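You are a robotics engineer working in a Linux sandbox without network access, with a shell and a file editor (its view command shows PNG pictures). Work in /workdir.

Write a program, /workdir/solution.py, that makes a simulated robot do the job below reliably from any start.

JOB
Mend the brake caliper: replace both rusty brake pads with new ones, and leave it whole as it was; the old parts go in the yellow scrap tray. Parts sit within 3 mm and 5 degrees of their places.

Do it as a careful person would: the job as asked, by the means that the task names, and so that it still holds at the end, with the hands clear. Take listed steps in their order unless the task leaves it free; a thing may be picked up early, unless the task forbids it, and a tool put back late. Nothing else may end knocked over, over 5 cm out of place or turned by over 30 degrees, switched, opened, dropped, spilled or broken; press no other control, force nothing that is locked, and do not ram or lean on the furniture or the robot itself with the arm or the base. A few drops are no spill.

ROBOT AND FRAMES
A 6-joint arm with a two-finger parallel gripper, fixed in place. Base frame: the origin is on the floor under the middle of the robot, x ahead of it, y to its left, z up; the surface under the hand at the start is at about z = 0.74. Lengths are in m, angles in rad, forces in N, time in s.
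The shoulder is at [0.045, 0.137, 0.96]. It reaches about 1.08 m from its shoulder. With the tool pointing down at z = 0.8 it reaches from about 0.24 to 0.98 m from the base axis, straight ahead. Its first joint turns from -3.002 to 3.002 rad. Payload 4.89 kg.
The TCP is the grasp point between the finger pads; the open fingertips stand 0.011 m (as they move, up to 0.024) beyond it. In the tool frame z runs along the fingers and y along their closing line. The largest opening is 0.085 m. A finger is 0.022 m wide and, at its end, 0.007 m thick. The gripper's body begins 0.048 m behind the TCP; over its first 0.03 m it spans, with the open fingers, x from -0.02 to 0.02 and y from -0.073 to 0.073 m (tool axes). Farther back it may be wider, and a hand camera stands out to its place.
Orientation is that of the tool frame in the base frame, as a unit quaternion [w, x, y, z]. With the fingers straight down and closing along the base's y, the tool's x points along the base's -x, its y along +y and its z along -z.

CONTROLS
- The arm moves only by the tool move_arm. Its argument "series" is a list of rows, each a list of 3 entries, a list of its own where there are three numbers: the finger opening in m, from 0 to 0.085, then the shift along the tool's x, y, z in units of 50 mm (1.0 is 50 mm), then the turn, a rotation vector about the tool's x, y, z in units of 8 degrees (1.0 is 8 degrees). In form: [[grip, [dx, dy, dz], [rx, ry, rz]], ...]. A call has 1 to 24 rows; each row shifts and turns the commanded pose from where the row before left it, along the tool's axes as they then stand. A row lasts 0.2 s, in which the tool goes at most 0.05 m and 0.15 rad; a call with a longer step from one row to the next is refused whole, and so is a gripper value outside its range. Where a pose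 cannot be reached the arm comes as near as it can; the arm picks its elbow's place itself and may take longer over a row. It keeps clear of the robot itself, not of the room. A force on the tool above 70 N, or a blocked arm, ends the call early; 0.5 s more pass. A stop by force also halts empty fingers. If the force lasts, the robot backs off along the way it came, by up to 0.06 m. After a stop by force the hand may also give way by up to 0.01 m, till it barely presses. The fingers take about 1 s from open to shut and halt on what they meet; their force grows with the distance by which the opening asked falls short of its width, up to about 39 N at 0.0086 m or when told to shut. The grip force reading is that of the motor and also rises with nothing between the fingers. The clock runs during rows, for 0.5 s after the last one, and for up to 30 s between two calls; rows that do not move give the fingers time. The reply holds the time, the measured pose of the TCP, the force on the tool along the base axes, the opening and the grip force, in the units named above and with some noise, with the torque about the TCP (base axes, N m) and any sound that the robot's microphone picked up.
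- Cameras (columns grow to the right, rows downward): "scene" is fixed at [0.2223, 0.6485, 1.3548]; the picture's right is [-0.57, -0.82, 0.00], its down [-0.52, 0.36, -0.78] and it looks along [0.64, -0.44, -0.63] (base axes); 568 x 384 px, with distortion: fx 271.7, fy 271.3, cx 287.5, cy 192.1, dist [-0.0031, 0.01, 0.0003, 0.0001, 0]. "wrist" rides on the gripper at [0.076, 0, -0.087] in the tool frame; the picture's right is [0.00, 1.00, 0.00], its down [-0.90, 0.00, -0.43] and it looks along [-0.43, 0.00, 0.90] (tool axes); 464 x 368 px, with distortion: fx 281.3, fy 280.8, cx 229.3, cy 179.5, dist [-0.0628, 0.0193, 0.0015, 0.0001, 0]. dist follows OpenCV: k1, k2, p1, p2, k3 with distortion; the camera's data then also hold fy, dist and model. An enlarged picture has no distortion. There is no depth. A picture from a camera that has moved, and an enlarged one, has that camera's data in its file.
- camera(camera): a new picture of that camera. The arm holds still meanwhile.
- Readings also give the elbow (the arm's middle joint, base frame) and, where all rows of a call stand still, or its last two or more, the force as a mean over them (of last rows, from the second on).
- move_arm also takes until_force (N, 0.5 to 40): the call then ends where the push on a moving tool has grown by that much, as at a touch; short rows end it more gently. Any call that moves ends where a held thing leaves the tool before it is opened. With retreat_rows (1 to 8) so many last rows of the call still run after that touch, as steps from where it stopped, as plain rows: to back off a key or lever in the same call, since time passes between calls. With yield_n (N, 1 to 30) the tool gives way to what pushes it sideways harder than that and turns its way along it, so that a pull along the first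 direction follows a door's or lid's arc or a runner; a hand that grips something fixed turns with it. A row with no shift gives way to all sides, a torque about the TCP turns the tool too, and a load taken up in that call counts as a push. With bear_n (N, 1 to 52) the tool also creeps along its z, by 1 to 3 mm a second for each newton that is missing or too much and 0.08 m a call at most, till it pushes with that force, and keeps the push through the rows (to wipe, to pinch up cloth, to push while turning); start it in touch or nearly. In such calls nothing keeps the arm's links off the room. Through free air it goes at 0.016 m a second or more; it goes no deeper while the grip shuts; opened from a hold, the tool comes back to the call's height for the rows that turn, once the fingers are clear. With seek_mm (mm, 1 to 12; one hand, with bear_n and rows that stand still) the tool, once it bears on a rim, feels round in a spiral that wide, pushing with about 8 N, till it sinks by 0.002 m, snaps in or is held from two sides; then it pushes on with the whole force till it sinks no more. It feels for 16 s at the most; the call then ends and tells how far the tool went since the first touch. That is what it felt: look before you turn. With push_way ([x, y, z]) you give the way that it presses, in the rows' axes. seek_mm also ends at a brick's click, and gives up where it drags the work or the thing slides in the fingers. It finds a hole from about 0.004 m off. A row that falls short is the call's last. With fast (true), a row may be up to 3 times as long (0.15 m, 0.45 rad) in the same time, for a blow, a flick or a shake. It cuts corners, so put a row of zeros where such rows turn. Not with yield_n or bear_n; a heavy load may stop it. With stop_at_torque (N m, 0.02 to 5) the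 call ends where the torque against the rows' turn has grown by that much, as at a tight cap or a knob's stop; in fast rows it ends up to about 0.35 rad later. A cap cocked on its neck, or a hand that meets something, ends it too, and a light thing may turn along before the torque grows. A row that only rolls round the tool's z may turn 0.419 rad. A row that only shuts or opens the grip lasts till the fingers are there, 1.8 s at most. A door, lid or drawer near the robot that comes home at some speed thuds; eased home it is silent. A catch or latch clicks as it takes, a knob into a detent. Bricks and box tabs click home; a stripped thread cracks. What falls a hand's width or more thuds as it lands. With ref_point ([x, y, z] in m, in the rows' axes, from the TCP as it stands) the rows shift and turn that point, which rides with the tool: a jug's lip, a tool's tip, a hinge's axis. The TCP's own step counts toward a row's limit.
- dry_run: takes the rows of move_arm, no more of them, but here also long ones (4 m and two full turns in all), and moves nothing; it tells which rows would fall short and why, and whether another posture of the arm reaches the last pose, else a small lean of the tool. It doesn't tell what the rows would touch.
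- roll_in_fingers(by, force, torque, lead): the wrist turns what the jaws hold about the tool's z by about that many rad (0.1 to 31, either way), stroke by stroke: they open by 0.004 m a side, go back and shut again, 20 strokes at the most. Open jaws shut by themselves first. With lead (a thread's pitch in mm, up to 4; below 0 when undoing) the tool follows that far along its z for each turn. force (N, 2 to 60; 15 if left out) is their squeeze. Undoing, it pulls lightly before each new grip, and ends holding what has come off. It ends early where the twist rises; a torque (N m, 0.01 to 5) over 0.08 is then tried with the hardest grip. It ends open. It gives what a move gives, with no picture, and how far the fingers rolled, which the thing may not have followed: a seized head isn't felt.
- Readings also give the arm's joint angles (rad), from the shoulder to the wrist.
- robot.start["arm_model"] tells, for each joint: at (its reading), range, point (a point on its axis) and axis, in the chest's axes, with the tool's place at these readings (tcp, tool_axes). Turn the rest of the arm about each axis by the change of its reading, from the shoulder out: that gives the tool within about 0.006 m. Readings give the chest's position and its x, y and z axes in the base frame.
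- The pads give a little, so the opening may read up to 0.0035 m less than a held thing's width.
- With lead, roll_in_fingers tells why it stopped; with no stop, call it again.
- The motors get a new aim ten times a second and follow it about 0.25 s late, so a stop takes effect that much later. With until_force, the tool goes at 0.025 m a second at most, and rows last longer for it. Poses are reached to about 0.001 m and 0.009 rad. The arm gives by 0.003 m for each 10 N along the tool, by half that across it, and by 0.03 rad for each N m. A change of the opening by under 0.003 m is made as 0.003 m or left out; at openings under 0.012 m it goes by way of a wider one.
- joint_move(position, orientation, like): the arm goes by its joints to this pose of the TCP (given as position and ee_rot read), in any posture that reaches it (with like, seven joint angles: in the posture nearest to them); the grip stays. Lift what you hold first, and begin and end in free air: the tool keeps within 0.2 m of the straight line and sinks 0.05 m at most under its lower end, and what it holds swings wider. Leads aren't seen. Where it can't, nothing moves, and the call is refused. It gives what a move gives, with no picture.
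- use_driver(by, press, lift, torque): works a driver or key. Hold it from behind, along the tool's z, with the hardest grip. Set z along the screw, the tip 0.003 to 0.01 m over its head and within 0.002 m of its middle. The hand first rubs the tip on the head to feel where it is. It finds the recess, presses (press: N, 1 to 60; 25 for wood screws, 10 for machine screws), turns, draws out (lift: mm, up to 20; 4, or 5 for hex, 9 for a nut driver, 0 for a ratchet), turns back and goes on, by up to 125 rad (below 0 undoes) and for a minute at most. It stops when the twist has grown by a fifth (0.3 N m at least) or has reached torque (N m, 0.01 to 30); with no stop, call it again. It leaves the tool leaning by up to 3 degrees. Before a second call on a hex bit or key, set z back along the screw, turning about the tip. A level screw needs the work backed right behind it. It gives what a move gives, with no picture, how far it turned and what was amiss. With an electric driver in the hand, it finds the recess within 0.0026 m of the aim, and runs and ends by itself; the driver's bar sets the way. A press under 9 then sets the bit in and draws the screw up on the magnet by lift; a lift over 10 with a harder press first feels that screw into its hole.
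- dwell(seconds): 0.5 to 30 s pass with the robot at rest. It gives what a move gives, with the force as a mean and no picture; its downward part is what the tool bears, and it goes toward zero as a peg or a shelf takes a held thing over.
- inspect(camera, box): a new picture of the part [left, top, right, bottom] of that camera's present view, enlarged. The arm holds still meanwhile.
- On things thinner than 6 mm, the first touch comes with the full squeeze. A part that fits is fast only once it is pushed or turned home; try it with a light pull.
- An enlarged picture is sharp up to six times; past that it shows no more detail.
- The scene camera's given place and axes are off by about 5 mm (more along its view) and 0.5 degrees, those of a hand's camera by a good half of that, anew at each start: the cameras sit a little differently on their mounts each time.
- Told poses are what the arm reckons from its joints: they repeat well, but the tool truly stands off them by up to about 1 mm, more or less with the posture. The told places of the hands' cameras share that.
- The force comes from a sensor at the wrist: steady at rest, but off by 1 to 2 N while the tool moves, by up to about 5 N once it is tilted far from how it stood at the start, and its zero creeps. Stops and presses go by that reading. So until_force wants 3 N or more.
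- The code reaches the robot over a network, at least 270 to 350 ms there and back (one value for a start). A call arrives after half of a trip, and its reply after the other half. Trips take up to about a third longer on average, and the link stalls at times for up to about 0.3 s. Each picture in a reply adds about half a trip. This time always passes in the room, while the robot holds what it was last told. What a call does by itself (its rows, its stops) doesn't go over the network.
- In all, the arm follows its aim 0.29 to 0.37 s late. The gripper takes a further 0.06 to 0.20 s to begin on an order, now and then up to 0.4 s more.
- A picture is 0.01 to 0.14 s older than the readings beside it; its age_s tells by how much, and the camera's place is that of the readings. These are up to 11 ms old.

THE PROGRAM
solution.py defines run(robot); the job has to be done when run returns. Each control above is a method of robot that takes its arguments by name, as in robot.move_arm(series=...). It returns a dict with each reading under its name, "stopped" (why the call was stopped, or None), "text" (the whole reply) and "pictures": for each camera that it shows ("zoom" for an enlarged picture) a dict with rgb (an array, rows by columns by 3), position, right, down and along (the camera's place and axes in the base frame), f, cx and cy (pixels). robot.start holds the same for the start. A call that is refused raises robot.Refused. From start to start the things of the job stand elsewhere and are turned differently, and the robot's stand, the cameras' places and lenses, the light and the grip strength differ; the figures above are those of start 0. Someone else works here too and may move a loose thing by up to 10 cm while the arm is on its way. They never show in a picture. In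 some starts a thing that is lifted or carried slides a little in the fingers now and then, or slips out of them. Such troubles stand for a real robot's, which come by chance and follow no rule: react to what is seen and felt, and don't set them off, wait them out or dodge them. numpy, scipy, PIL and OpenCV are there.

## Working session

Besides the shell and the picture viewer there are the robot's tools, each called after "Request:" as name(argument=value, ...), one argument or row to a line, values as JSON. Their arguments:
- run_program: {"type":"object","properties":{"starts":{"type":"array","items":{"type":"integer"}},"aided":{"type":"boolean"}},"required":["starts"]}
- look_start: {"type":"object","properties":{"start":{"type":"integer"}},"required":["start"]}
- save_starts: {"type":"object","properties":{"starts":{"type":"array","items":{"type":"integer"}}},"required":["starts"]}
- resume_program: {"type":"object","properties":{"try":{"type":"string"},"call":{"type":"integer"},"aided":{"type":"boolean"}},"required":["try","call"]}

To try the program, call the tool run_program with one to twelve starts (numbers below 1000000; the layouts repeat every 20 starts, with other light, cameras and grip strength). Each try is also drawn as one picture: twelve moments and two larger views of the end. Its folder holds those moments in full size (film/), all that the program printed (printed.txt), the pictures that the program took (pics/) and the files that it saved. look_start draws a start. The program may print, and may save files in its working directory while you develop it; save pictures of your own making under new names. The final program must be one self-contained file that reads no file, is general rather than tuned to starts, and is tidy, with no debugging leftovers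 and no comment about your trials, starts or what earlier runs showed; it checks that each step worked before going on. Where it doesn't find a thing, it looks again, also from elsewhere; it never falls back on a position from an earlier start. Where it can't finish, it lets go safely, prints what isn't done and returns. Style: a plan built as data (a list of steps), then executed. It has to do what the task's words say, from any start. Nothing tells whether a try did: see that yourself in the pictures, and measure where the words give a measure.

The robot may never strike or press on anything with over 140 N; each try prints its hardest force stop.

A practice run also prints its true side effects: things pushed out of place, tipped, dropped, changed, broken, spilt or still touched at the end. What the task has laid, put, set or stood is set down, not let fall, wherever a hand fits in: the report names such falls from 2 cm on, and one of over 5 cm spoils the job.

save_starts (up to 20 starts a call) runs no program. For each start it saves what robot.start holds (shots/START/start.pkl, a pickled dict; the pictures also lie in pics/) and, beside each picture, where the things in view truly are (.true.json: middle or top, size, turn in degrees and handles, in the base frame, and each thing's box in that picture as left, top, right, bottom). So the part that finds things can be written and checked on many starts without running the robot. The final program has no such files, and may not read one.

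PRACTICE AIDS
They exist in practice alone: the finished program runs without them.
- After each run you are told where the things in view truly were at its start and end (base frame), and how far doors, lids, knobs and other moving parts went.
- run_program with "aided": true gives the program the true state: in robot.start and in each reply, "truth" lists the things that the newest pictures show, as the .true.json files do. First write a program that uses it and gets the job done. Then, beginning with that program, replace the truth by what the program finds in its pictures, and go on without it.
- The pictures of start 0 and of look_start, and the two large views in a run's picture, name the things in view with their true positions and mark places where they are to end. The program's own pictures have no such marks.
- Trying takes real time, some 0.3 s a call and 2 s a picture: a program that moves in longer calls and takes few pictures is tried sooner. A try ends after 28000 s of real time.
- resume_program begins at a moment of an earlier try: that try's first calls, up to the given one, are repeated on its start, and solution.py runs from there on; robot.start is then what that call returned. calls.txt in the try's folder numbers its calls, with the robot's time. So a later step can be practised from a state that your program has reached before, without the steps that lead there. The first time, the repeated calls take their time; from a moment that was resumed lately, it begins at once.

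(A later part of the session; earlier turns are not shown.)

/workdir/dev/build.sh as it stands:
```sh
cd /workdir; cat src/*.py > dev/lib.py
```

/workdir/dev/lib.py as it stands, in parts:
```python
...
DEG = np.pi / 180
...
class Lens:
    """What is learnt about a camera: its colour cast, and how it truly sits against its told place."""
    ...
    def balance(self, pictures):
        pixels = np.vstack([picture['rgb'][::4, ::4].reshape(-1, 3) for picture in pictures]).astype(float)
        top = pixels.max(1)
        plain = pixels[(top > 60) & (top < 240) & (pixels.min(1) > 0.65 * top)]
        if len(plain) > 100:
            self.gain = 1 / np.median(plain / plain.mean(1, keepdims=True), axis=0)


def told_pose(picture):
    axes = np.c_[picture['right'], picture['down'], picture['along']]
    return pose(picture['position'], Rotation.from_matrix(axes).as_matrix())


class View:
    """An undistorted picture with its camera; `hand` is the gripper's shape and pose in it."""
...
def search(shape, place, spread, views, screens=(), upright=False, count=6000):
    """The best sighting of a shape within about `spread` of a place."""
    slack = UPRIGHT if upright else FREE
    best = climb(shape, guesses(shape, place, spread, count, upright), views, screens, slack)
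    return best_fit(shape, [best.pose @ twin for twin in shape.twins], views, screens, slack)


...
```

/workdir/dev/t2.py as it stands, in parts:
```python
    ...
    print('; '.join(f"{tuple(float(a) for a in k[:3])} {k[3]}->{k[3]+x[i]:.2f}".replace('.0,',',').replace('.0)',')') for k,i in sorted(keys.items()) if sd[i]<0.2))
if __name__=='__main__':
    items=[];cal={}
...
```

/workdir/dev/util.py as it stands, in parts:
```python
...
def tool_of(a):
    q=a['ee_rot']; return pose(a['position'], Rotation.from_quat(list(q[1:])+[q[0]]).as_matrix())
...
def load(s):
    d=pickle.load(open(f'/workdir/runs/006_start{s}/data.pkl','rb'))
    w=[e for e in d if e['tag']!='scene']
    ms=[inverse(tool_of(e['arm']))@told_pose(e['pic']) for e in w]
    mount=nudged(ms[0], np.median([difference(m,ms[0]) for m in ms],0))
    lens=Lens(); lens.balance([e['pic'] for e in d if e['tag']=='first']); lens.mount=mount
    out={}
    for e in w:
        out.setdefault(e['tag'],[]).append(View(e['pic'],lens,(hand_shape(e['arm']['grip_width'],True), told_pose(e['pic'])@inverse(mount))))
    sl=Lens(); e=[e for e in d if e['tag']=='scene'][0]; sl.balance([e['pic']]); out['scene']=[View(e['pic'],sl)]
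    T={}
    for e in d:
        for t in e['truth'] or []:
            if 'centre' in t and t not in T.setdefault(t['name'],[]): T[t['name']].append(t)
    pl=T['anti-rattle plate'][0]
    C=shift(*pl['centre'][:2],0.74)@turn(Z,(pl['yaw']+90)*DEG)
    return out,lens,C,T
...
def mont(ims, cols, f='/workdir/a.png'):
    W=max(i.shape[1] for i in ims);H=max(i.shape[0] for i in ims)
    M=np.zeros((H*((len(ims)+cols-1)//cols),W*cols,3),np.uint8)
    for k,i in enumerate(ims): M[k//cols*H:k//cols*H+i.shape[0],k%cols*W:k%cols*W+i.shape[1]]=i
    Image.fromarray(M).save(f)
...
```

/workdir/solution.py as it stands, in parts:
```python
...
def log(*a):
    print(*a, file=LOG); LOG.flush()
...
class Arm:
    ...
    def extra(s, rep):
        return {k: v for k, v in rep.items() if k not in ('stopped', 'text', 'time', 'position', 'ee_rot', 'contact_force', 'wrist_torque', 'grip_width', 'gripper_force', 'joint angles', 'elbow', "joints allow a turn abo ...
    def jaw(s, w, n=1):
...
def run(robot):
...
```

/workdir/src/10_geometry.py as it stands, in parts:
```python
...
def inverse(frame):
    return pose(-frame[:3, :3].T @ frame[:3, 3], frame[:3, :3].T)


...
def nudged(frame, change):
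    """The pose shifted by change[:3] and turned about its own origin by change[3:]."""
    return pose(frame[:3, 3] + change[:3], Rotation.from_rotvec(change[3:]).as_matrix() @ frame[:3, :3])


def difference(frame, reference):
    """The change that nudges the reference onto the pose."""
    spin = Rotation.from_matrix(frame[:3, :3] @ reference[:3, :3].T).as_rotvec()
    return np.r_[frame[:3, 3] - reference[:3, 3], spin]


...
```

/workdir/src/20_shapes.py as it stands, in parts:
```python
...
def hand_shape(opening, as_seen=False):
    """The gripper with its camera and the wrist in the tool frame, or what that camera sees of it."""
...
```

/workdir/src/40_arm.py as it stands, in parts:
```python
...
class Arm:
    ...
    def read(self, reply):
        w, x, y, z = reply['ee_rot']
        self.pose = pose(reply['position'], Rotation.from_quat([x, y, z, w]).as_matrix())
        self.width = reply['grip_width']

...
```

View /workdir/a.png

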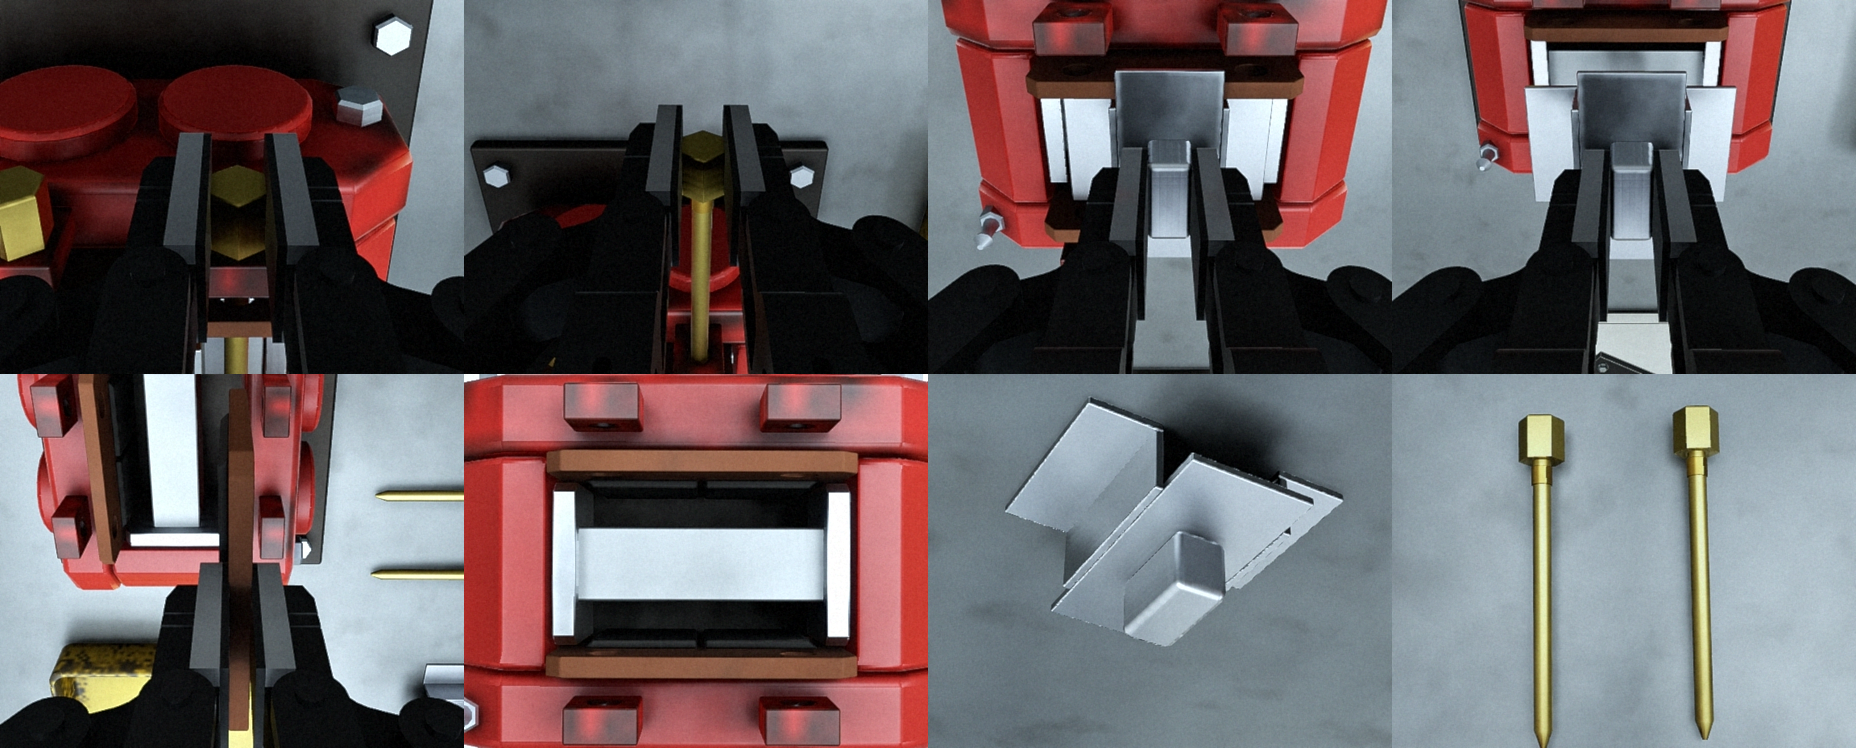

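Request:
run_program(
  starts=[0],
  aided=true,
)

```text
start 0: the program ran to its end; ended at 1162 s after 651 calls; force stops 0; side effects: none; picture: runs/008_start0/film.png
truly, at the start (base frame, m): new brake pad middle [0.503, -0.372, 0.769], turned 151.0 degrees; new brake pad middle [0.524, -0.156, 0.769], turned -60.0 degrees; anti-rattle plate middle [0.68, -0.07, 0.837], turned -90.0 degrees; retaining pin middle [0.676, -0.046, 0.827], turned -90.0 degrees; retaining pin middle [0.676, -0.094, 0.827], turned -90.0 degrees; rusty brake pad middle [0.657, -0.07, 0.806], turned -90.0 degrees; rusty brake pad middle [0.703, -0.07, 0.806], turned 90.0 degrees; yellow scrap tray top [0.685, 0.18, 0.744], turned -90.0 degrees; yellow scrap tray middle [0.685, 0.18, 0.755], turned -90.0 degrees
truly, at the end (base frame, m): new brake pad middle [0.699, -0.07, 0.806], turned 90.0 degrees; new brake pad middle [0.661, -0.071, 0.806], turned -90.0 degrees; anti-rattle plate middle [0.5, -0.129, 0.755], turned 136.0 degrees; retaining pin middle [0.499, -0.011, 0.745], turned -121.0 degrees; retaining pin middle [0.499, 0.129, 0.745], turned -105.0 degrees; rusty brake pad middle [0.706, 0.18, 0.748], turned 0.0 degrees; rusty brake pad middle [0.706, 0.186, 0.755], turned 89.0 degrees; yellow scrap tray top [0.685, 0.18, 0.744], turned -90.0 degrees; pad stand middle [0.65, -0.31, 0.752], turned -90.0 degrees; yellow scrap tray middle [0.685, 0.18, 0.755], turned -90.0 degrees
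lay_aside plate: the place for the plate does not look free
lay_aside plate: the place for the plate does not look free
scrap near rusty pad: the place for the near rusty pad does not look free
scrap far rusty pad: the place for the far rusty pad does not look free
scrap far rusty pad: stopped in row 17: the held thing left the tool
fit near new pad: stopped in row 7: the held thing left the tool
fit plate: stopped in row 6: the held thing left the tool
fit plate: stopped in row 7: the held thing left the tool
fit plate: the plate did not go in
fit plate: stopped in row 9: the held thing left the tool
Stopped: too many attempts. Not done: fit plate, fit right pin, fit left pin
```

```bash
cd /workdir
grep -v "\.fit\|\.climb\|measure_grasp $" runs/008_start0/log.txt | cut -c1-190 | head -120
```

```text
   1     0  perform =========== survey  (real 1 cpu 1)
   2     0   .search [676.6 -82.6 740.7 -0.0 -0.1 0.2] in 0.82 e 0.62 c 0.76
   2     0   .search [978.1 -228.9 739.5 -0.1 0.0 175.6] in 0.82 e 0.56 c 0.28
   2     0   .search [965.6 -43.7 740.3 -0.0 -0.1 -46.4] in 0.80 e 0.52 c 0.24
   2     0   .search [964.5 64.9 738.8 0.0 -0.1 -169.0] in 0.80 e 0.50 c 0.25
   5    11   .search [679.3 -70.3 741.1 -0.0 -0.1 179.9] in 0.84 e 0.73 c 0.74
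  17    31   measure_caliper -> ('[680.5 -70.9 740.0 -0.1 -0.0 -0.2]', '[-1.8 0.4 3.6 0.0 0.0 0.0]')
  27    48   .search [222.0 -2.7 4.7 -0.0 -0.0 0.4] in 0.43 e 0.70 c 0.83
  27    48   .search [-30.4 -241.4 -1.5 -0.0 0.0 -0.0] in 0.57 e 0.90 c 1.00
  27    48   .search [4.4 249.4 -0.7 0.1 -0.0 -0.2] in 0.87 e 0.71 c 1.00
  27    48    .search [-159.6 -91.0 24.5 -7.1 4.0 -60.2] in 0.71 e 0.88 c 0.90
  27    48    .search [-170.3 -261.8 51.6 24.7 146.9 -44.5] in 0.50 e 0.56 c 0.93
  30    63    .search [-159.8 -89.6 28.7 -7.0 3.9 -60.4] in 0.76 e 0.94 c 0.98
  33    69   locate -> ('far new pad', '[-160.1 -89.5 29.2 -6.9 3.8 -60.3]', 'err [0.5 -1.5 -0.3]')
  33    69    .search [-180.8 -255.1 56.6 -12.5 62.4 -41.1] in 0.53 e 0.74 c 0.95
  36    74    .search [-173.8 -284.6 60.1 166.4 -59.8 3.6] in 0.45 e 0.47 c 0.97
  39    80    .search [-174.6 -298.4 29.4 -2.7 -9.6 150.6] in 0.63 e 0.87 c 0.96
  39    80   locate -> ('near new pad', '[-174.6 -298.4 29.4 -2.7 -9.6 150.6]', 'err [-0.5 -1.0 0.1]')
  39    80  perform =========== lay_aside left pin (real 65 cpu 30)
  45    91   locate -> ('left pin', '[-50.4 24.1 87.2 0.1 -0.1 -0.1]', 'err [0.3 -0.8 0.3]')
  49    91   choose -> ('w13 o28 [-9.0 0.0 21.0 0.0 180.0 0.0] c1.6', 'tilt 0 8', '[-219.5 83.7 7.5 7.9 -2.1 -30.9]')
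  55   108   mv 4 [-59.0 23.8 109.2] F [0.8 0.2 0.6] w 27.6  
  56   109   mv  [-59.0 23.8 109.3] F [0.8 0.2 0.6] w 27.6  
  59   114   mv  [-59.2 23.9 108.3] F [-0.1 0.7 0.1] w 12.9  
  60   119   mv  [-167.0 24.6 107.7] F [0.4 0.4 0.4] w 12.9  pop
  61   122   mv 30 [-167.3 24.7 128.0] F [0.1 -0.1 -0.1] w 12.9  
  63   125   measure_grasp -> slid [-0.2 -0.2 0.4 0.1 -0.4 0.1]
  64   125   looks_bare -> True
  69   136   mv 3 [-228.9 86.3 28.6] F [-0.0 0.7 1.0] w 12.9 row 11: the force on the tool changed b 
  69   136   release [-219.6 84.1 7.3 8.0 -2.5 -30.9]
  70   138    mv  [-228.9 86.3 28.6] F [-0.1 0.7 0.8] w 27.6  
  77   148   locate -> ('left pin', '[-220.6 81.5 6.2 30.0 -5.9 -30.0]', 'err [0.9 -0.9 -0.6]')
  77   148  perform =========== lay_aside right pin (real 108 cpu 33)
  83   158   locate -> ('right pin', '[-50.1 -23.9 86.2 0.5 -0.0 -0.0]', 'err [0.4 -0.8 -0.7]')
  87   158   choose -> ('w13 o28 [-9.0 0.0 21.0 0.0 180.0 0.0] c1.6', 'tilt 0 8', '[-224.4 212.1 7.4 8.0 -1.1 -15.3]')
  93   174   mv 4 [-59.3 -23.9 108.0] F [-0.0 -0.3 1.4] w 28.5  
  94   176   mv  [-59.3 -23.9 108.1] F [-0.1 -0.2 1.4] w 28.5  
  96   180   mv  [-59.2 -23.9 107.1] F [0.1 0.0 1.1] w 12.9  
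  97   185   mv  [-166.8 -23.6 106.6] F [0.6 0.2 0.3] w 12.9  pop
  98   187   mv 30 [-167.0 -24.4 127.2] F [-0.1 -0.0 -0.4] w 12.9  
 100   191   measure_grasp -> slid [-2.7 -0.2 0.8 -0.4 2.1 0.2]
 101   191   looks_bare -> True
 106   202   mv 3 [-237.8 212.8 27.6] F [-0.1 -0.3 0.7] w 12.9 row 12: the force on the tool changed b 
 106   202   release [-225.0 212.2 6.4 8.0 -1.1 -15.0]
 107   204    mv  [-237.8 212.8 27.7] F [0.1 -0.2 0.4] w 27.6  
 114   215   locate -> ('right pin', '[-226.2 209.4 6.4 28.8 -1.4 -14.1]', 'err [0.7 -0.9 -0.4]')
 114   215  perform =========== lay_aside plate (real 152 cpu 36)
 120   224   locate -> ('plate', '[0.2 -0.1 95.7 0.2 0.3 -0.1]', 'err [0.7 -0.9 -0.6]')
 122   224   choose -> ('w12 o27 [0.0 0.0 29.5 0.0 180.0 0.0] c0.9', 'tilt 0 0', '[-240.0 -140.0 14.3 0.0 0.0 -55.3]')
 126   234   mv 4 [0.3 -0.5 125.4] F [-0.7 0.2 0.5] w 27.3  
 127   236   mv  [0.4 -0.5 125.5] F [-0.7 0.2 0.6] w 27.3  
 128   238   mv  [0.4 -0.5 125.5] F [-0.7 0.2 0.6] w 12.0  
 129   241   mv 30 [0.4 -0.6 156.1] F [-0.5 -0.2 -0.5] w 12.0  
 131   245   measure_grasp -> slid [0.0 -0.1 0.6 0.0 0.5 0.0]
 132   245   looks_bare -> False
 132   245   !!! lay_aside plate: the place for the plate does not look free
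 133   248   mv  [-240.1 -140.5 79.6] F [-0.4 -0.0 0.3] w 12.0  
 134   251   mv 30 [-240.0 -140.6 99.3] F [-0.3 0.1 -0.6] w 12.0  
 137   254   measure_grasp -> slid [0.1 -0.0 -0.0 0.0 -0.2 0.0]
 138   254   looks_bare -> False
 138   254   !!! lay_aside plate: the place for the plate does not look free
 139   256   mv  [-259.7 -220.6 80.2] F [-0.1 0.2 0.1] w 12.0  
 140   259   mv 30 [-259.9 -220.5 100.3] F [-0.5 0.2 -0.3] w 12.0  
 143   262   measure_grasp -> slid [0.3 -0.0 -0.3 -0.0 -0.4 0.0]
 144   262   looks_bare -> True
 149   273   mv 3 [-259.8 -360.0 44.0] F [-0.2 -0.3 0.6] w 12.0 row 11: the force on the tool changed b 
 149   273   release [-260.1 -359.8 14.2 -0.3 -0.2 -76.0]
 150   275    mv  [-259.8 -360.0 44.1] F [-0.2 -0.2 0.3] w 26.7  
 157   286   locate -> ('plate', '[-260.2 -360.4 13.7 0.1 -0.2 -76.0]', 'err [0.1 -1.4 -0.3]')
 157   286  perform =========== scrap near rusty pad (real 205 cpu 40)
 164   300   locate -> ('near rusty pad', '[-24.7 0.1 65.2 -0.3 0.3 -90.0]', 'err [0.1 -0.7 -0.8]')
 167   306   .search [5.0 249.9 -1.0 -0.3 0.2 -180.0] in 0.87 e 0.74 c 1.00
 171   306   choose -> ('w5 o20 [0.0 0.0 41.4 0.0 180.0 0.0] c0.8', 'tilt 0 45', '[25.0 294.0 27.2 45.1 0.0 0.0]')
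 177   326   mv 4 [-24.1 -0.0 107.3] F [0.4 0.6 0.7] w 20.4  
 178   328   mv  [-24.1 -0.0 107.4] F [0.3 0.7 0.7] w 20.4  
 182   334   mv  [-24.0 -0.3 105.9] F [-0.1 -0.2 0.7] w 4.8  
 183   339   mv 30 [-23.9 -0.1 186.2] F [-0.2 -0.0 -1.9] w 4.8  
 185   344   measure_grasp -> slid [2.5 -0.0 -1.8 -0.1 -4.3 -0.1]
 186   344   looks_bare -> False
 186   344   !!! scrap near rusty pad: the place for the near rusty pad does not look free
 187   348   mv  [25.7 264.3 90.5] F [0.1 -0.2 -1.2] w 4.8  
 188   350   mv 30 [25.8 264.4 110.0] F [0.8 -0.4 -2.5] w 4.8  
 192   354   measure_grasp -> slid [-0.2 0.0 0.2 0.0 -0.0 0.0]
 193   354   looks_bare -> True
 198   365   mv 3 [-176.0 324.5 72.4] F [-0.7 0.6 0.4] w 4.8 row 9: the force on the tool changed by 
 198   365   release [-178.8 318.4 33.0 -5.9 -1.5 26.6]
 199   367    mv  [-176.0 324.5 72.4] F [-0.6 0.8 0.5] w 20.1  
 203   372    .search [-188.0 340.0 4.5 -88.0 -19.9 20.4] in 0.90 e 0.95 c 0.95
 206   378   locate -> ('near rusty pad', '[-187.9 340.1 4.1 -88.6 -20.2 20.1]', 'err [0.8 -0.2 -1.4]')
 209   383   .search [4.7 250.0 -0.9 0.1 -0.0 179.9] in 0.87 e 0.73 c 1.00
 213   383   choose -> ('w60 o75 [0.0 0.0 18.6 0.0 127.3 127.3] c1.9', 'tilt 0 0', '[24.7 249.9 9.2 -89.9 0.1 -0.1]')
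 219   402   mv 4 [-188.0 340.5 23.2] F [0.2 0.4 0.7] w 75.3  
 220   404   mv  [-188.0 340.5 23.2] F [0.2 0.4 0.7] w 75.3  
 224   410   mv  [-187.1 340.2 23.3] F [-0.2 0.1 1.0] w 60.0  
 225   412   mv 30 [-187.5 340.0 43.1] F [0.1 0.2 -1.6] w 60.0  
 227   416   measure_grasp -> slid [0.7 -0.2 -0.1 -0.0 -0.5 0.1]
 228   416   looks_bare -> True
 230   422   mv 3 [26.0 249.9 27.2] F [-0.1 0.3 0.6] w 60.0 row 12: the force on the tool changed b 
 230   422   release [25.1 249.8 8.7 -89.8 0.0 -0.1]
 231   424    mv  [25.9 249.9 27.2] F [-0.0 0.4 0.4] w 75.6  
 238   434   locate -> ('near rusty pad', '[25.1 249.6 8.4 -90.3 0.2 -0.1]', 'err [0.5 -0.4 -1.1]')
 241   440   .search [5.0 249.9 -0.6 -0.0 0.1 -180.0] in 0.86 e 0.74 c 0.99
 241   440  perform =========== scrap far rusty pad (real 313 cpu 57)
 247   449   locate -> ('far rusty pad', '[24.5 0.2 65.6 -0.4 0.4 89.8]', 'err [0.8 -0.7 -0.3]')
 250   454   .search [4.8 250.1 -0.8 -0.2 0.1 -180.0] in 0.86 e 0.74 c 1.00
 254   454   choose -> ('w5 o20 [0.0 0.0 41.4 180.0 0.0 0.0] c0.8', 'tilt 1 45', '[24.8 250.9 27.9 -0.0 68.9 -166.2]')
 260   474   mv 4 [24.7 0.4 107.6] F [-0.4 -0.1 0.9] w 20.1  
 261   476   mv  [24.7 0.4 107.6] F [-0.5 -0.1 0.9] w 20.1  
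 265   482   mv  [24.3 0.9 107.7] F [0.9 0.1 0.4] w 4.8  
 266   487   mv 30 [24.3 1.3 187.3] F [-0.9 0.4 -1.7] w 4.8  
 268   492   measure_grasp -> slid [-0.1 0.0 1.2 -0.0 0.3 -0.0]
 269   492   looks_bare -> False
 269   492   !!! scrap far rusty pad: the place for the far rusty pad does not look free
 270   495   mv  [25.4 222.3 91.8] F [0.0 -0.7 -1.6] w 4.8  
 271   497   mv 30 [25.2 222.6 111.2] F [0.2 -0.9 -2.5] w 4.8  
 275   502   measure_grasp -> slid [-0.0 -0.1 0.2 -0.0 0.1 0.1]
 276   502   looks_bare -> True
 281   513   mv 3 [-180.2 316.5 71.8] F [-0.7 0.5 0.8] w 4.8 row 12: the force on the tool changed b 
 281   513   release [-179.4 321.0 29.2 -0.6 -9.7 176.6]
 282   515    mv  [-180.2 316.5 71.8] F [-0.6 0.3 1.1] w 20.1  
```

View /workdir/runs/008_start0/film.png

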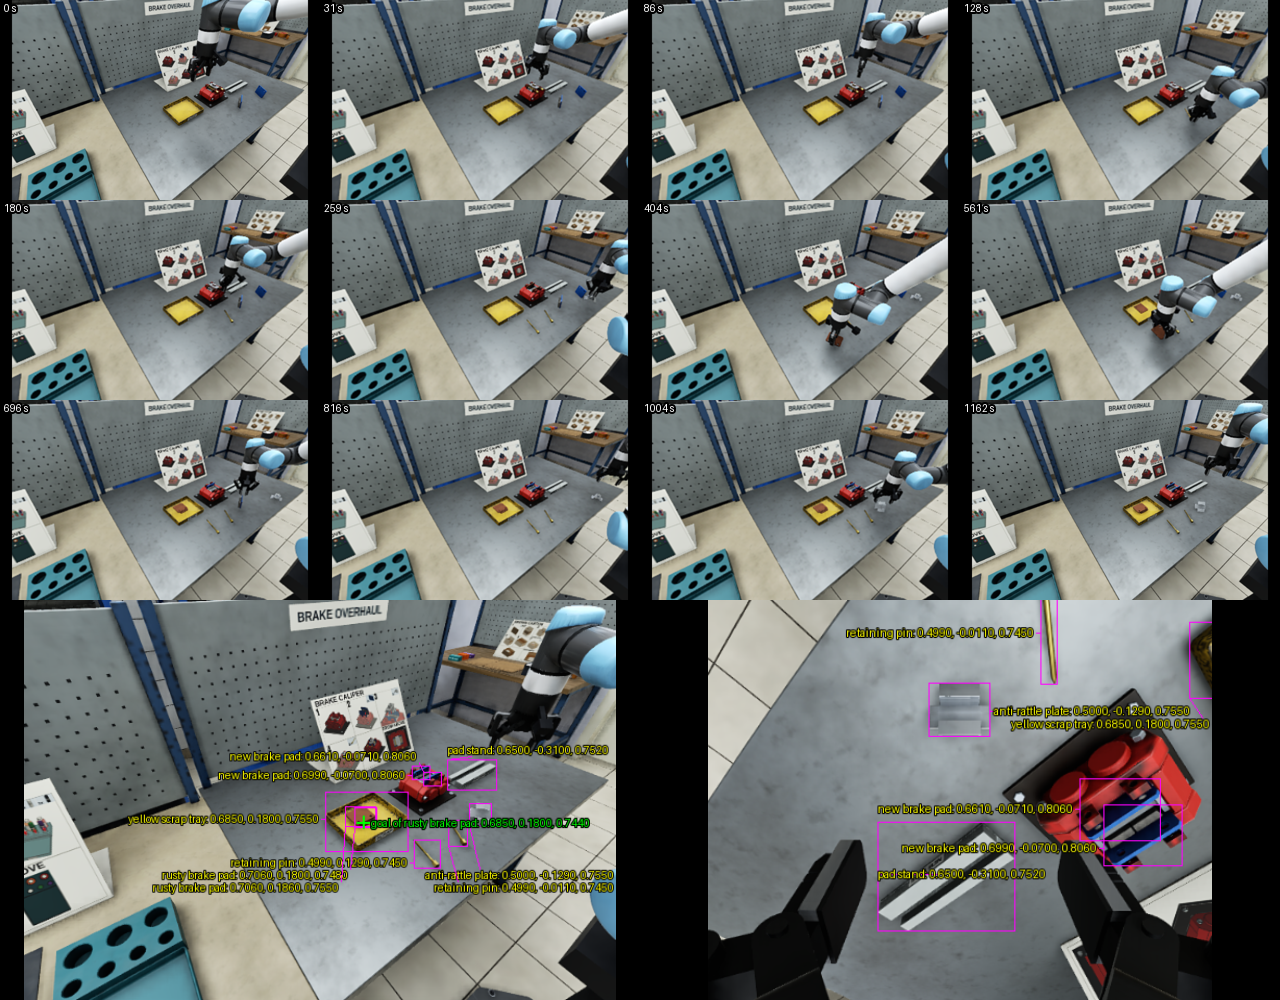

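```bash
cd /workdir; cat > dev/lg.sh <<'E'
# lg.sh run from to
grep -v "\.fit\|\.climb\|measure_grasp $\|looks_bare -> True" /workdir/runs/$1/log.txt | awk -v a=${2:-0} -v b=${3:-99999} '($1>=a && $1<=b) || $1+0==0' | grep -v "mv  \[.*w [0-9.]*  $\|mv \(4\|30\) .*w [0-9.]*  $" | sed 's/: the force on the tool changed b.*//; s/  */ /g' | cut -c1-170
E
sh dev/lg.sh 008_start0 283
```

```text
 286 520 .search [-181.1 297.1 4.6 -3.4 -125.4 125.8] in 0.90 e 0.96 c 0.96
 289 526 locate -> ('far rusty pad', '[-181.0 297.1 4.5 -3.6 -125.4 126.0]', 'err [0.5 -0.2 -1.0]')
 292 532 .search [4.8 250.0 -0.9 0.1 0.0 180.0] in 0.86 e 0.73 c 1.00
 300 532 choose -> ('w75 o85 [3.0 0.0 14.3 69.3 69.3 69.3] c1.8', 'tilt 0 0', '[24.8 250.0 9.2 -69.2 -69.3 69.2]')
 308 565 mv [28.0 249.8 57.8] F [0.4 1.0 0.8] w 54.3 row 17: the held thing left the tool; t 
 308 565 !!! scrap far rusty pad: stopped in row 17: the held thing left the tool
 312 569 .search [25.0 256.5 16.1 -69.5 -68.4 68.4] in 0.91 e 0.89 c 0.98
 315 576 locate -> ('far rusty pad', '[25.2 256.4 15.6 -69.9 -68.4 68.4]', 'err [0.7 -0.6 -0.8]')
 318 581 .search [4.9 249.9 -0.7 0.1 -0.2 180.0] in 0.86 e 0.74 c 0.99
 318 581 perform =========== fit far new pad (real 424 cpu 79)
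 324 592 locate -> ('far new pad', '[-174.5 -298.2 29.3 -2.5 -9.8 150.6]', 'err [-0.4 -0.8 -0.1]')
 326 592 choose -> ('w5 o20 [0.0 0.0 37.4 180.0 0.0 0.0] c0.8', 'tilt 7 0', '[24.5 -0.0 66.0 0.0 0.0 90.0]')
 335 615 measure_grasp -> slid [-0.2 -0.0 0.4 -0.1 -0.0 0.0]
 340 626 mv 7 [24.9 0.2 123.7] F [0.0 0.4 -1.4] w 4.8 
 341 629 mv 8 [25.0 0.4 105.9] F [-0.0 0.4 -1.1] w 4.8 row 9
 341 629 release [24.8 0.4 68.0 0.3 -0.1 90.2]
 349 641 locate -> ('far new pad', '[23.9 0.0 65.2 -0.6 -0.6 89.9]', 'err [0.4 -0.9 -0.8]')
 349 641 perform =========== fit near new pad (real 469 cpu 83)
 355 651 locate -> ('near new pad', '[-160.2 -89.6 29.8 -6.9 3.8 -60.3]', 'err [0.4 -1.5 0.2]')
 357 651 choose -> ('w5 o20 [0.0 0.0 37.4 0.0 180.0 0.0] c0.8', 'tilt 8 0', '[-24.5 0.0 66.0 -0.0 0.0 -90.0]')
 367 674 mv 30 [-156.1 -86.6 86.9] F [-0.0 0.9 0.2] w 0.0 row 7: the held thing left the tool; th 
 367 674 !!! fit near new pad: stopped in row 7: the held thing left the tool
 375 685 locate -> ('near new pad', '[-162.2 -89.7 29.3 -7.0 4.1 -60.4]', 'err [0.4 -1.7 -0.3]')
 377 685 choose -> ('w5 o20 [0.0 0.0 37.4 0.0 180.0 0.0] c0.8', 'tilt 8 0', '[-24.5 0.0 66.0 -0.0 0.0 -90.0]')
 391 715 measure_grasp -> slid [-0.1 -0.1 -0.2 -0.1 0.4 0.0]
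 393 722 mv 7 [-24.9 0.4 123.0] F [-0.3 0.1 -1.0] w 4.8 
 394 724 mv 8 [-24.2 -0.3 102.6] F [-0.9 1.4 4.5] w 4.8 
 394 724 release [-24.4 -0.6 65.4 0.1 0.0 -90.0]
 403 741 locate -> ('near new pad', '[-23.9 -0.3 65.4 -0.3 1.0 -90.2]', 'err [0.7 -0.2 -0.6]')
 403 741 perform =========== fit plate (real 533 cpu 88)
 409 752 locate -> ('plate', '[-260.0 -360.2 14.0 -0.3 -0.0 -76.1]', 'err [0.3 -1.2 0.1]')
 411 752 choose -> ('w12 o27 [0.0 0.0 29.5 0.0 180.0 0.0] c0.9', 'tilt 0 0', '[-0.0 0.0 96.0 0.0 0.0 0.0]')
 421 773 mv [-240.1 -333.2 165.6] F [-0.1 0.8 0.7] w 0.0 row 6: the held thing left the tool; th 
 421 773 !!! fit plate: stopped in row 6: the held thing left the tool
 425 778 .search [-254.7 -365.3 13.7 -0.1 0.1 107.5] in 0.85 e 0.89 c 1.00
 428 784 locate -> ('plate', '[-254.7 -365.4 13.5 -0.2 -0.3 -72.5]', 'err [-0.4 -1.4 -0.4]')
 430 784 choose -> ('w12 o27 [0.0 0.0 29.5 0.0 180.0 0.0] c0.9', 'tilt 0 0', '[-0.0 0.0 96.0 0.0 0.0 0.0]')
 442 809 mv 30 [-255.1 -365.0 63.0] F [-0.7 1.0 -0.1] w 0.0 row 7: the held thing left the tool; th 
 442 809 !!! fit plate: stopped in row 7: the held thing left the tool
 447 816 .search [-262.7 -360.6 13.2 -0.2 0.0 -74.7] in 0.86 e 0.91 c 1.00
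 450 822 locate -> ('plate', '[-263.0 -360.2 14.5 0.0 -0.1 -74.7]', 'err [0.3 -1.2 0.6]')
 452 822 choose -> ('w12 o27 [0.0 0.0 29.5 0.0 180.0 0.0] c0.9', 'tilt 0 0', '[-0.0 0.0 96.0 0.0 0.0 0.0]')
 466 852 measure_grasp -> slid [0.4 -0.2 0.3 -0.0 1.0 0.1]
 471 862 mv 7 [0.9 0.5 140.1] F [-0.2 0.8 1.4] w 12.0 row 5
 473 864 measure_grasp -> slid [0.2 -0.0 -0.4 -0.0 0.0 0.0]
 478 873 mv 7 [2.3 0.5 140.0] F [-0.0 0.9 1.2] w 12.0 row 5
 480 874 measure_grasp -> slid [0.0 -0.0 -0.0 -0.1 0.1 -0.0]
 485 883 mv 7 [-0.7 0.4 140.2] F [0.4 0.9 0.4] w 12.0 row 5
 487 885 measure_grasp -> slid [0.2 0.3 -0.3 -0.1 0.6 0.1]
 492 894 mv 7 [2.9 0.6 139.7] F [-0.1 1.0 1.6] w 12.0 row 5
 494 896 measure_grasp -> slid [-0.2 -0.1 0.3 -0.1 -0.1 -0.0]
 499 905 mv 7 [-1.8 -0.3 140.3] F [-0.1 0.8 1.1] w 12.0 row 5
 501 907 measure_grasp -> slid [0.1 -0.1 -0.0 -0.1 0.2 0.0]
 506 916 mv 7 [3.1 0.3 139.5] F [-0.9 1.2 1.3] w 12.0 row 5
 508 918 measure_grasp -> slid [-0.0 0.0 -0.1 -0.1 0.0 0.0]
 513 927 mv 7 [-2.6 0.4 140.5] F [-0.5 0.7 1.1] w 12.0 row 5
 514 929 !!! fit plate: the plate did not go in
 519 936 mv [-180.5 -58.6 161.2] F [-0.0 1.0 1.0] w 0.0 row 9: the held thing left the tool; th thud
 519 936 !!! fit plate: stopped in row 9: the held thing left the tool
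 523 941 .search [-159.5 -48.7 16.0 87.1 112.5 50.9] in 0.89 e 0.82 c 1.00
 526 947 locate -> ('plate', '[-159.2 -49.1 14.9 -108.4 83.4 -37.8]', 'err [-0.2 -1.3 -0.6]')
 526 947 choose -> None
 526 947 choose -> None
 528 947 choose -> ('w62 o77 [0.7 0.0 9.9 35.2 -35.2 -84.9] c1.7', 'tilt 4 4', '[-180.4 -59.6 14.8 -57.7 137.3 -62.4]')
 542 975 measure_grasp -> slid [0.2 -0.1 -0.1 -0.0 0.2 -0.0]
 547 984 mv 3 [-179.8 -59.9 24.7] F [-0.7 0.8 1.7] w 62.1 row 11
 547 984 release [-180.1 -59.8 14.9 -57.8 137.2 -62.7]
 555 997 locate -> ('plate', '[-180.3 -59.5 15.5 -57.8 137.0 -62.9]', 'err [0.4 -0.2 0.1]')
 555 997 choose -> None
 555 997 choose -> None
 557 997 choose -> ('w62 o77 [0.7 0.0 9.9 35.2 -35.2 -84.9] c1.7', 'tilt 4 4', '[-180.4 -59.6 14.8 -57.7 137.3 -62.4]')
 569 1020 measure_grasp -> slid [-0.0 -0.2 1.1 -0.1 -0.4 0.1]
 573 1029 mv 3 [-180.2 -59.6 26.0] F [-0.0 0.7 1.2] w 62.1 row 11
 573 1029 release [-180.3 -59.7 15.0 -57.5 137.2 -62.4]
 581 1041 locate -> ('plate', '[-180.5 -59.5 15.3 -57.5 136.6 -63.7]', 'err [0.2 -1.2 -0.1]')
 581 1041 choose -> None
 581 1041 choose -> None
 583 1041 choose -> ('w62 o77 [0.7 0.0 9.9 35.2 -35.2 -84.9] c1.7', 'tilt 5 4', '[-180.4 -59.6 14.8 -57.7 137.3 -62.4]')
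 592 1060 measure_grasp -> slid [0.5 -0.2 0.1 -0.0 0.3 -0.0]
 598 1071 mv 3 [-179.7 -60.9 25.7] F [0.4 1.4 1.7] w 62.1 row 11
 598 1071 release [-180.1 -60.7 15.6 -57.7 137.1 -62.3]
 606 1083 locate -> ('plate', '[-180.2 -61.0 14.6 -58.2 137.0 -62.7]', 'err [0.5 -0.7 -0.8]')
 606 1083 choose -> None
 606 1083 choose -> None
 608 1083 choose -> ('w62 o77 [0.7 0.0 9.9 35.2 -35.2 -84.9] c1.7', 'tilt 4 4', '[-180.4 -59.6 14.8 -57.7 137.3 -62.4]')
 620 1107 measure_grasp -> slid [-0.1 -0.3 -0.1 -0.1 0.1 0.1]
 626 1118 mv 3 [-180.5 -59.2 24.8] F [0.4 1.2 1.5] w 62.1 row 11
 626 1118 release [-180.7 -59.5 15.0 -57.6 137.8 -62.4]
 634 1130 locate -> ('plate', '[-180.6 -59.5 15.1 -57.7 136.8 -63.5]', 'err [0.2 -1.2 -0.3]')
 634 1130 choose -> None
 634 1130 choose -> None
 636 1130 choose -> ('w62 o77 [0.7 0.0 9.9 35.2 -35.2 -84.9] c1.7', 'tilt 5 4', '[-180.4 -59.6 14.8 -57.7 137.3 -62.4]')
 645 1149 measure_grasp -> slid [0.1 -0.3 -0.1 -0.1 0.0 0.1]
 648 1156 mv 3 [-179.8 -59.3 25.3] F [0.2 1.0 1.7] w 62.1 row 11
 648 1156 release [-180.2 -59.4 15.5 -57.8 137.5 -62.3]
 650 1160 !!! Stopped: too many attempts. Not done: fit plate, fit right pin, fit left pin
 651 1162 END real 794 cpu 104
```

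```bash
cd /workdir/dev; cat > replay.py <<'E'
import sys, os, pickle, types
os.environ['HOOKLOG']='/tmp/replay.txt'; os.environ['OMP_NUM_THREADS']='1'
from util import *
class Stop(BaseException): pass
def rec(run): return pickle.load(open(f'/workdir/runs/{run}/rec.pkl','rb'))
def pics(run, ids):
    R=rec(run); return [list(R[i][2]['pictures'].values())[0]['rgb'] for i in ids]
def replay(run, upto, src=None):
    """re-run the run's own solution on its recorded replies; stops before call upto+1. returns module namespace"""
    R=rec(run)
    class Rob:
        start=R[0][2]; n=0
        class Refused(Exception): pass
        def __getattr__(s,k):
            def f(**kw):
                if s.n>=upto: raise Stop()
                s.n+=1
                if R[s.n][0]!=k: print('diverged at',s.n,k,R[s.n][0]); raise Stop()
                return R[s.n][2]
            return f
    m=types.ModuleType('m'); exec(compile(open(src or f'/workdir/runs/{run}/solution.py').read(),'sol','exec'),m.__dict__)
    try: m.run(Rob())
    except Stop: pass
    return m, m._S['M']
def views(run):
    """View maker for any picture call of a run, with the calibration from its log"""
    import re
    R=rec(run); t=open(f'/workdir/runs/{run}/log.txt').read()
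    a,b=re.search(r"measure_caliper -> \('\[(.*?)\]', '\[(.*?)\]'",t).groups()
    C=P(a); lens=Lens(); lens.correction=P(b)
    W=[(i,r[2]) for i,r in enumerate(R) if r[1].get('camera')=='wrist']
    ms=[inverse(tool_of(r))@told_pose(list(r['pictures'].values())[0]) for i,r in W]
    mount=nudged(ms[0], np.median([difference(m,ms[0]) for m in ms],0))
    def V(i):
        r=R[i][2]; p=list(r['pictures'].values())[0]
        if R[i][1]['camera']=='scene':
            l=Lens(); v=View(p,l); l.balance(v); return v
        return View(p,lens,(hand_shape(round(r['grip_width'],3),True),told_pose(p)@inverse(mount)))
    lens.balance(V(W[1][0]))
    return V,C,R
def P(a):
    v=np.array(a.split() if isinstance(a,str) else a,float); return nudged(np.eye(4),v*np.r_[[1e-3]*3,[DEG]*3])
if __name__=='__main__':
    ims=pics(sys.argv[1],[int(a) for a in sys.argv[2:]]); mont(ims,min(4,len(ims)))
E
python replay.py 008_start0 132 138 186 269 466 21 23 26
```

```text
Traceback (most recent call last):
  File "/workdir/dev/replay.py", line 44, in <module>
    ims=pics(sys.argv[1],[int(a) for a in sys.argv[2:]]); mont(ims,min(4,len(ims)))
  File "/workdir/dev/replay.py", line 7, in pics
    R=rec(run); return [list(R[i][2]['pictures'].values())[0]['rgb'] for i in ids]
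                        ~~~~~~~~~~~~~~~~~~~~~~~~~~~~~~~~~~^^^
IndexError: list index out of range
```

```bash
cd /workdir/dev; python -c "
from replay import *
R=rec('008_start0'); print([(i,r[0][:3],r[1].get('camera','')[:1]) for i,r in enumerate(R[:30]) if 'camera' in r[1]]); print(R[132][2].keys())"
```

```text
[(1, 'cam', 'w'), (2, 'cam', 's'), (5, 'cam', 'w'), (8, 'ins', 'w'), (11, 'ins', 'w'), (14, 'ins', 'w'), (17, 'ins', 'w'), (20, 'cam', 'w'), (23, 'cam', 'w'), (26, 'cam', 'w'), (27, 'cam', 's')]
dict_keys(['stopped', 'text', 'taken', 'truth', 'pictures'])
```

```bash
cd /workdir/dev; python - <<'E'
from sub import *
sub('./replay.py',("def rec(run): return pickle.load(open(f'/workdir/runs/{run}/rec.pkl','rb'))","""def rec(run):
    R=pickle.load(open(f'/workdir/runs/{run}/rec.pkl','rb'))
    for a,b in zip(R,R[1:]):
        for k in ('position','ee_rot','grip_width'): b[2].setdefault(k,a[2][k])
    return R"""))
E
python replay.py 008_start0 132 138 186 269 466 20 23 26
```

```text
(no output)
```

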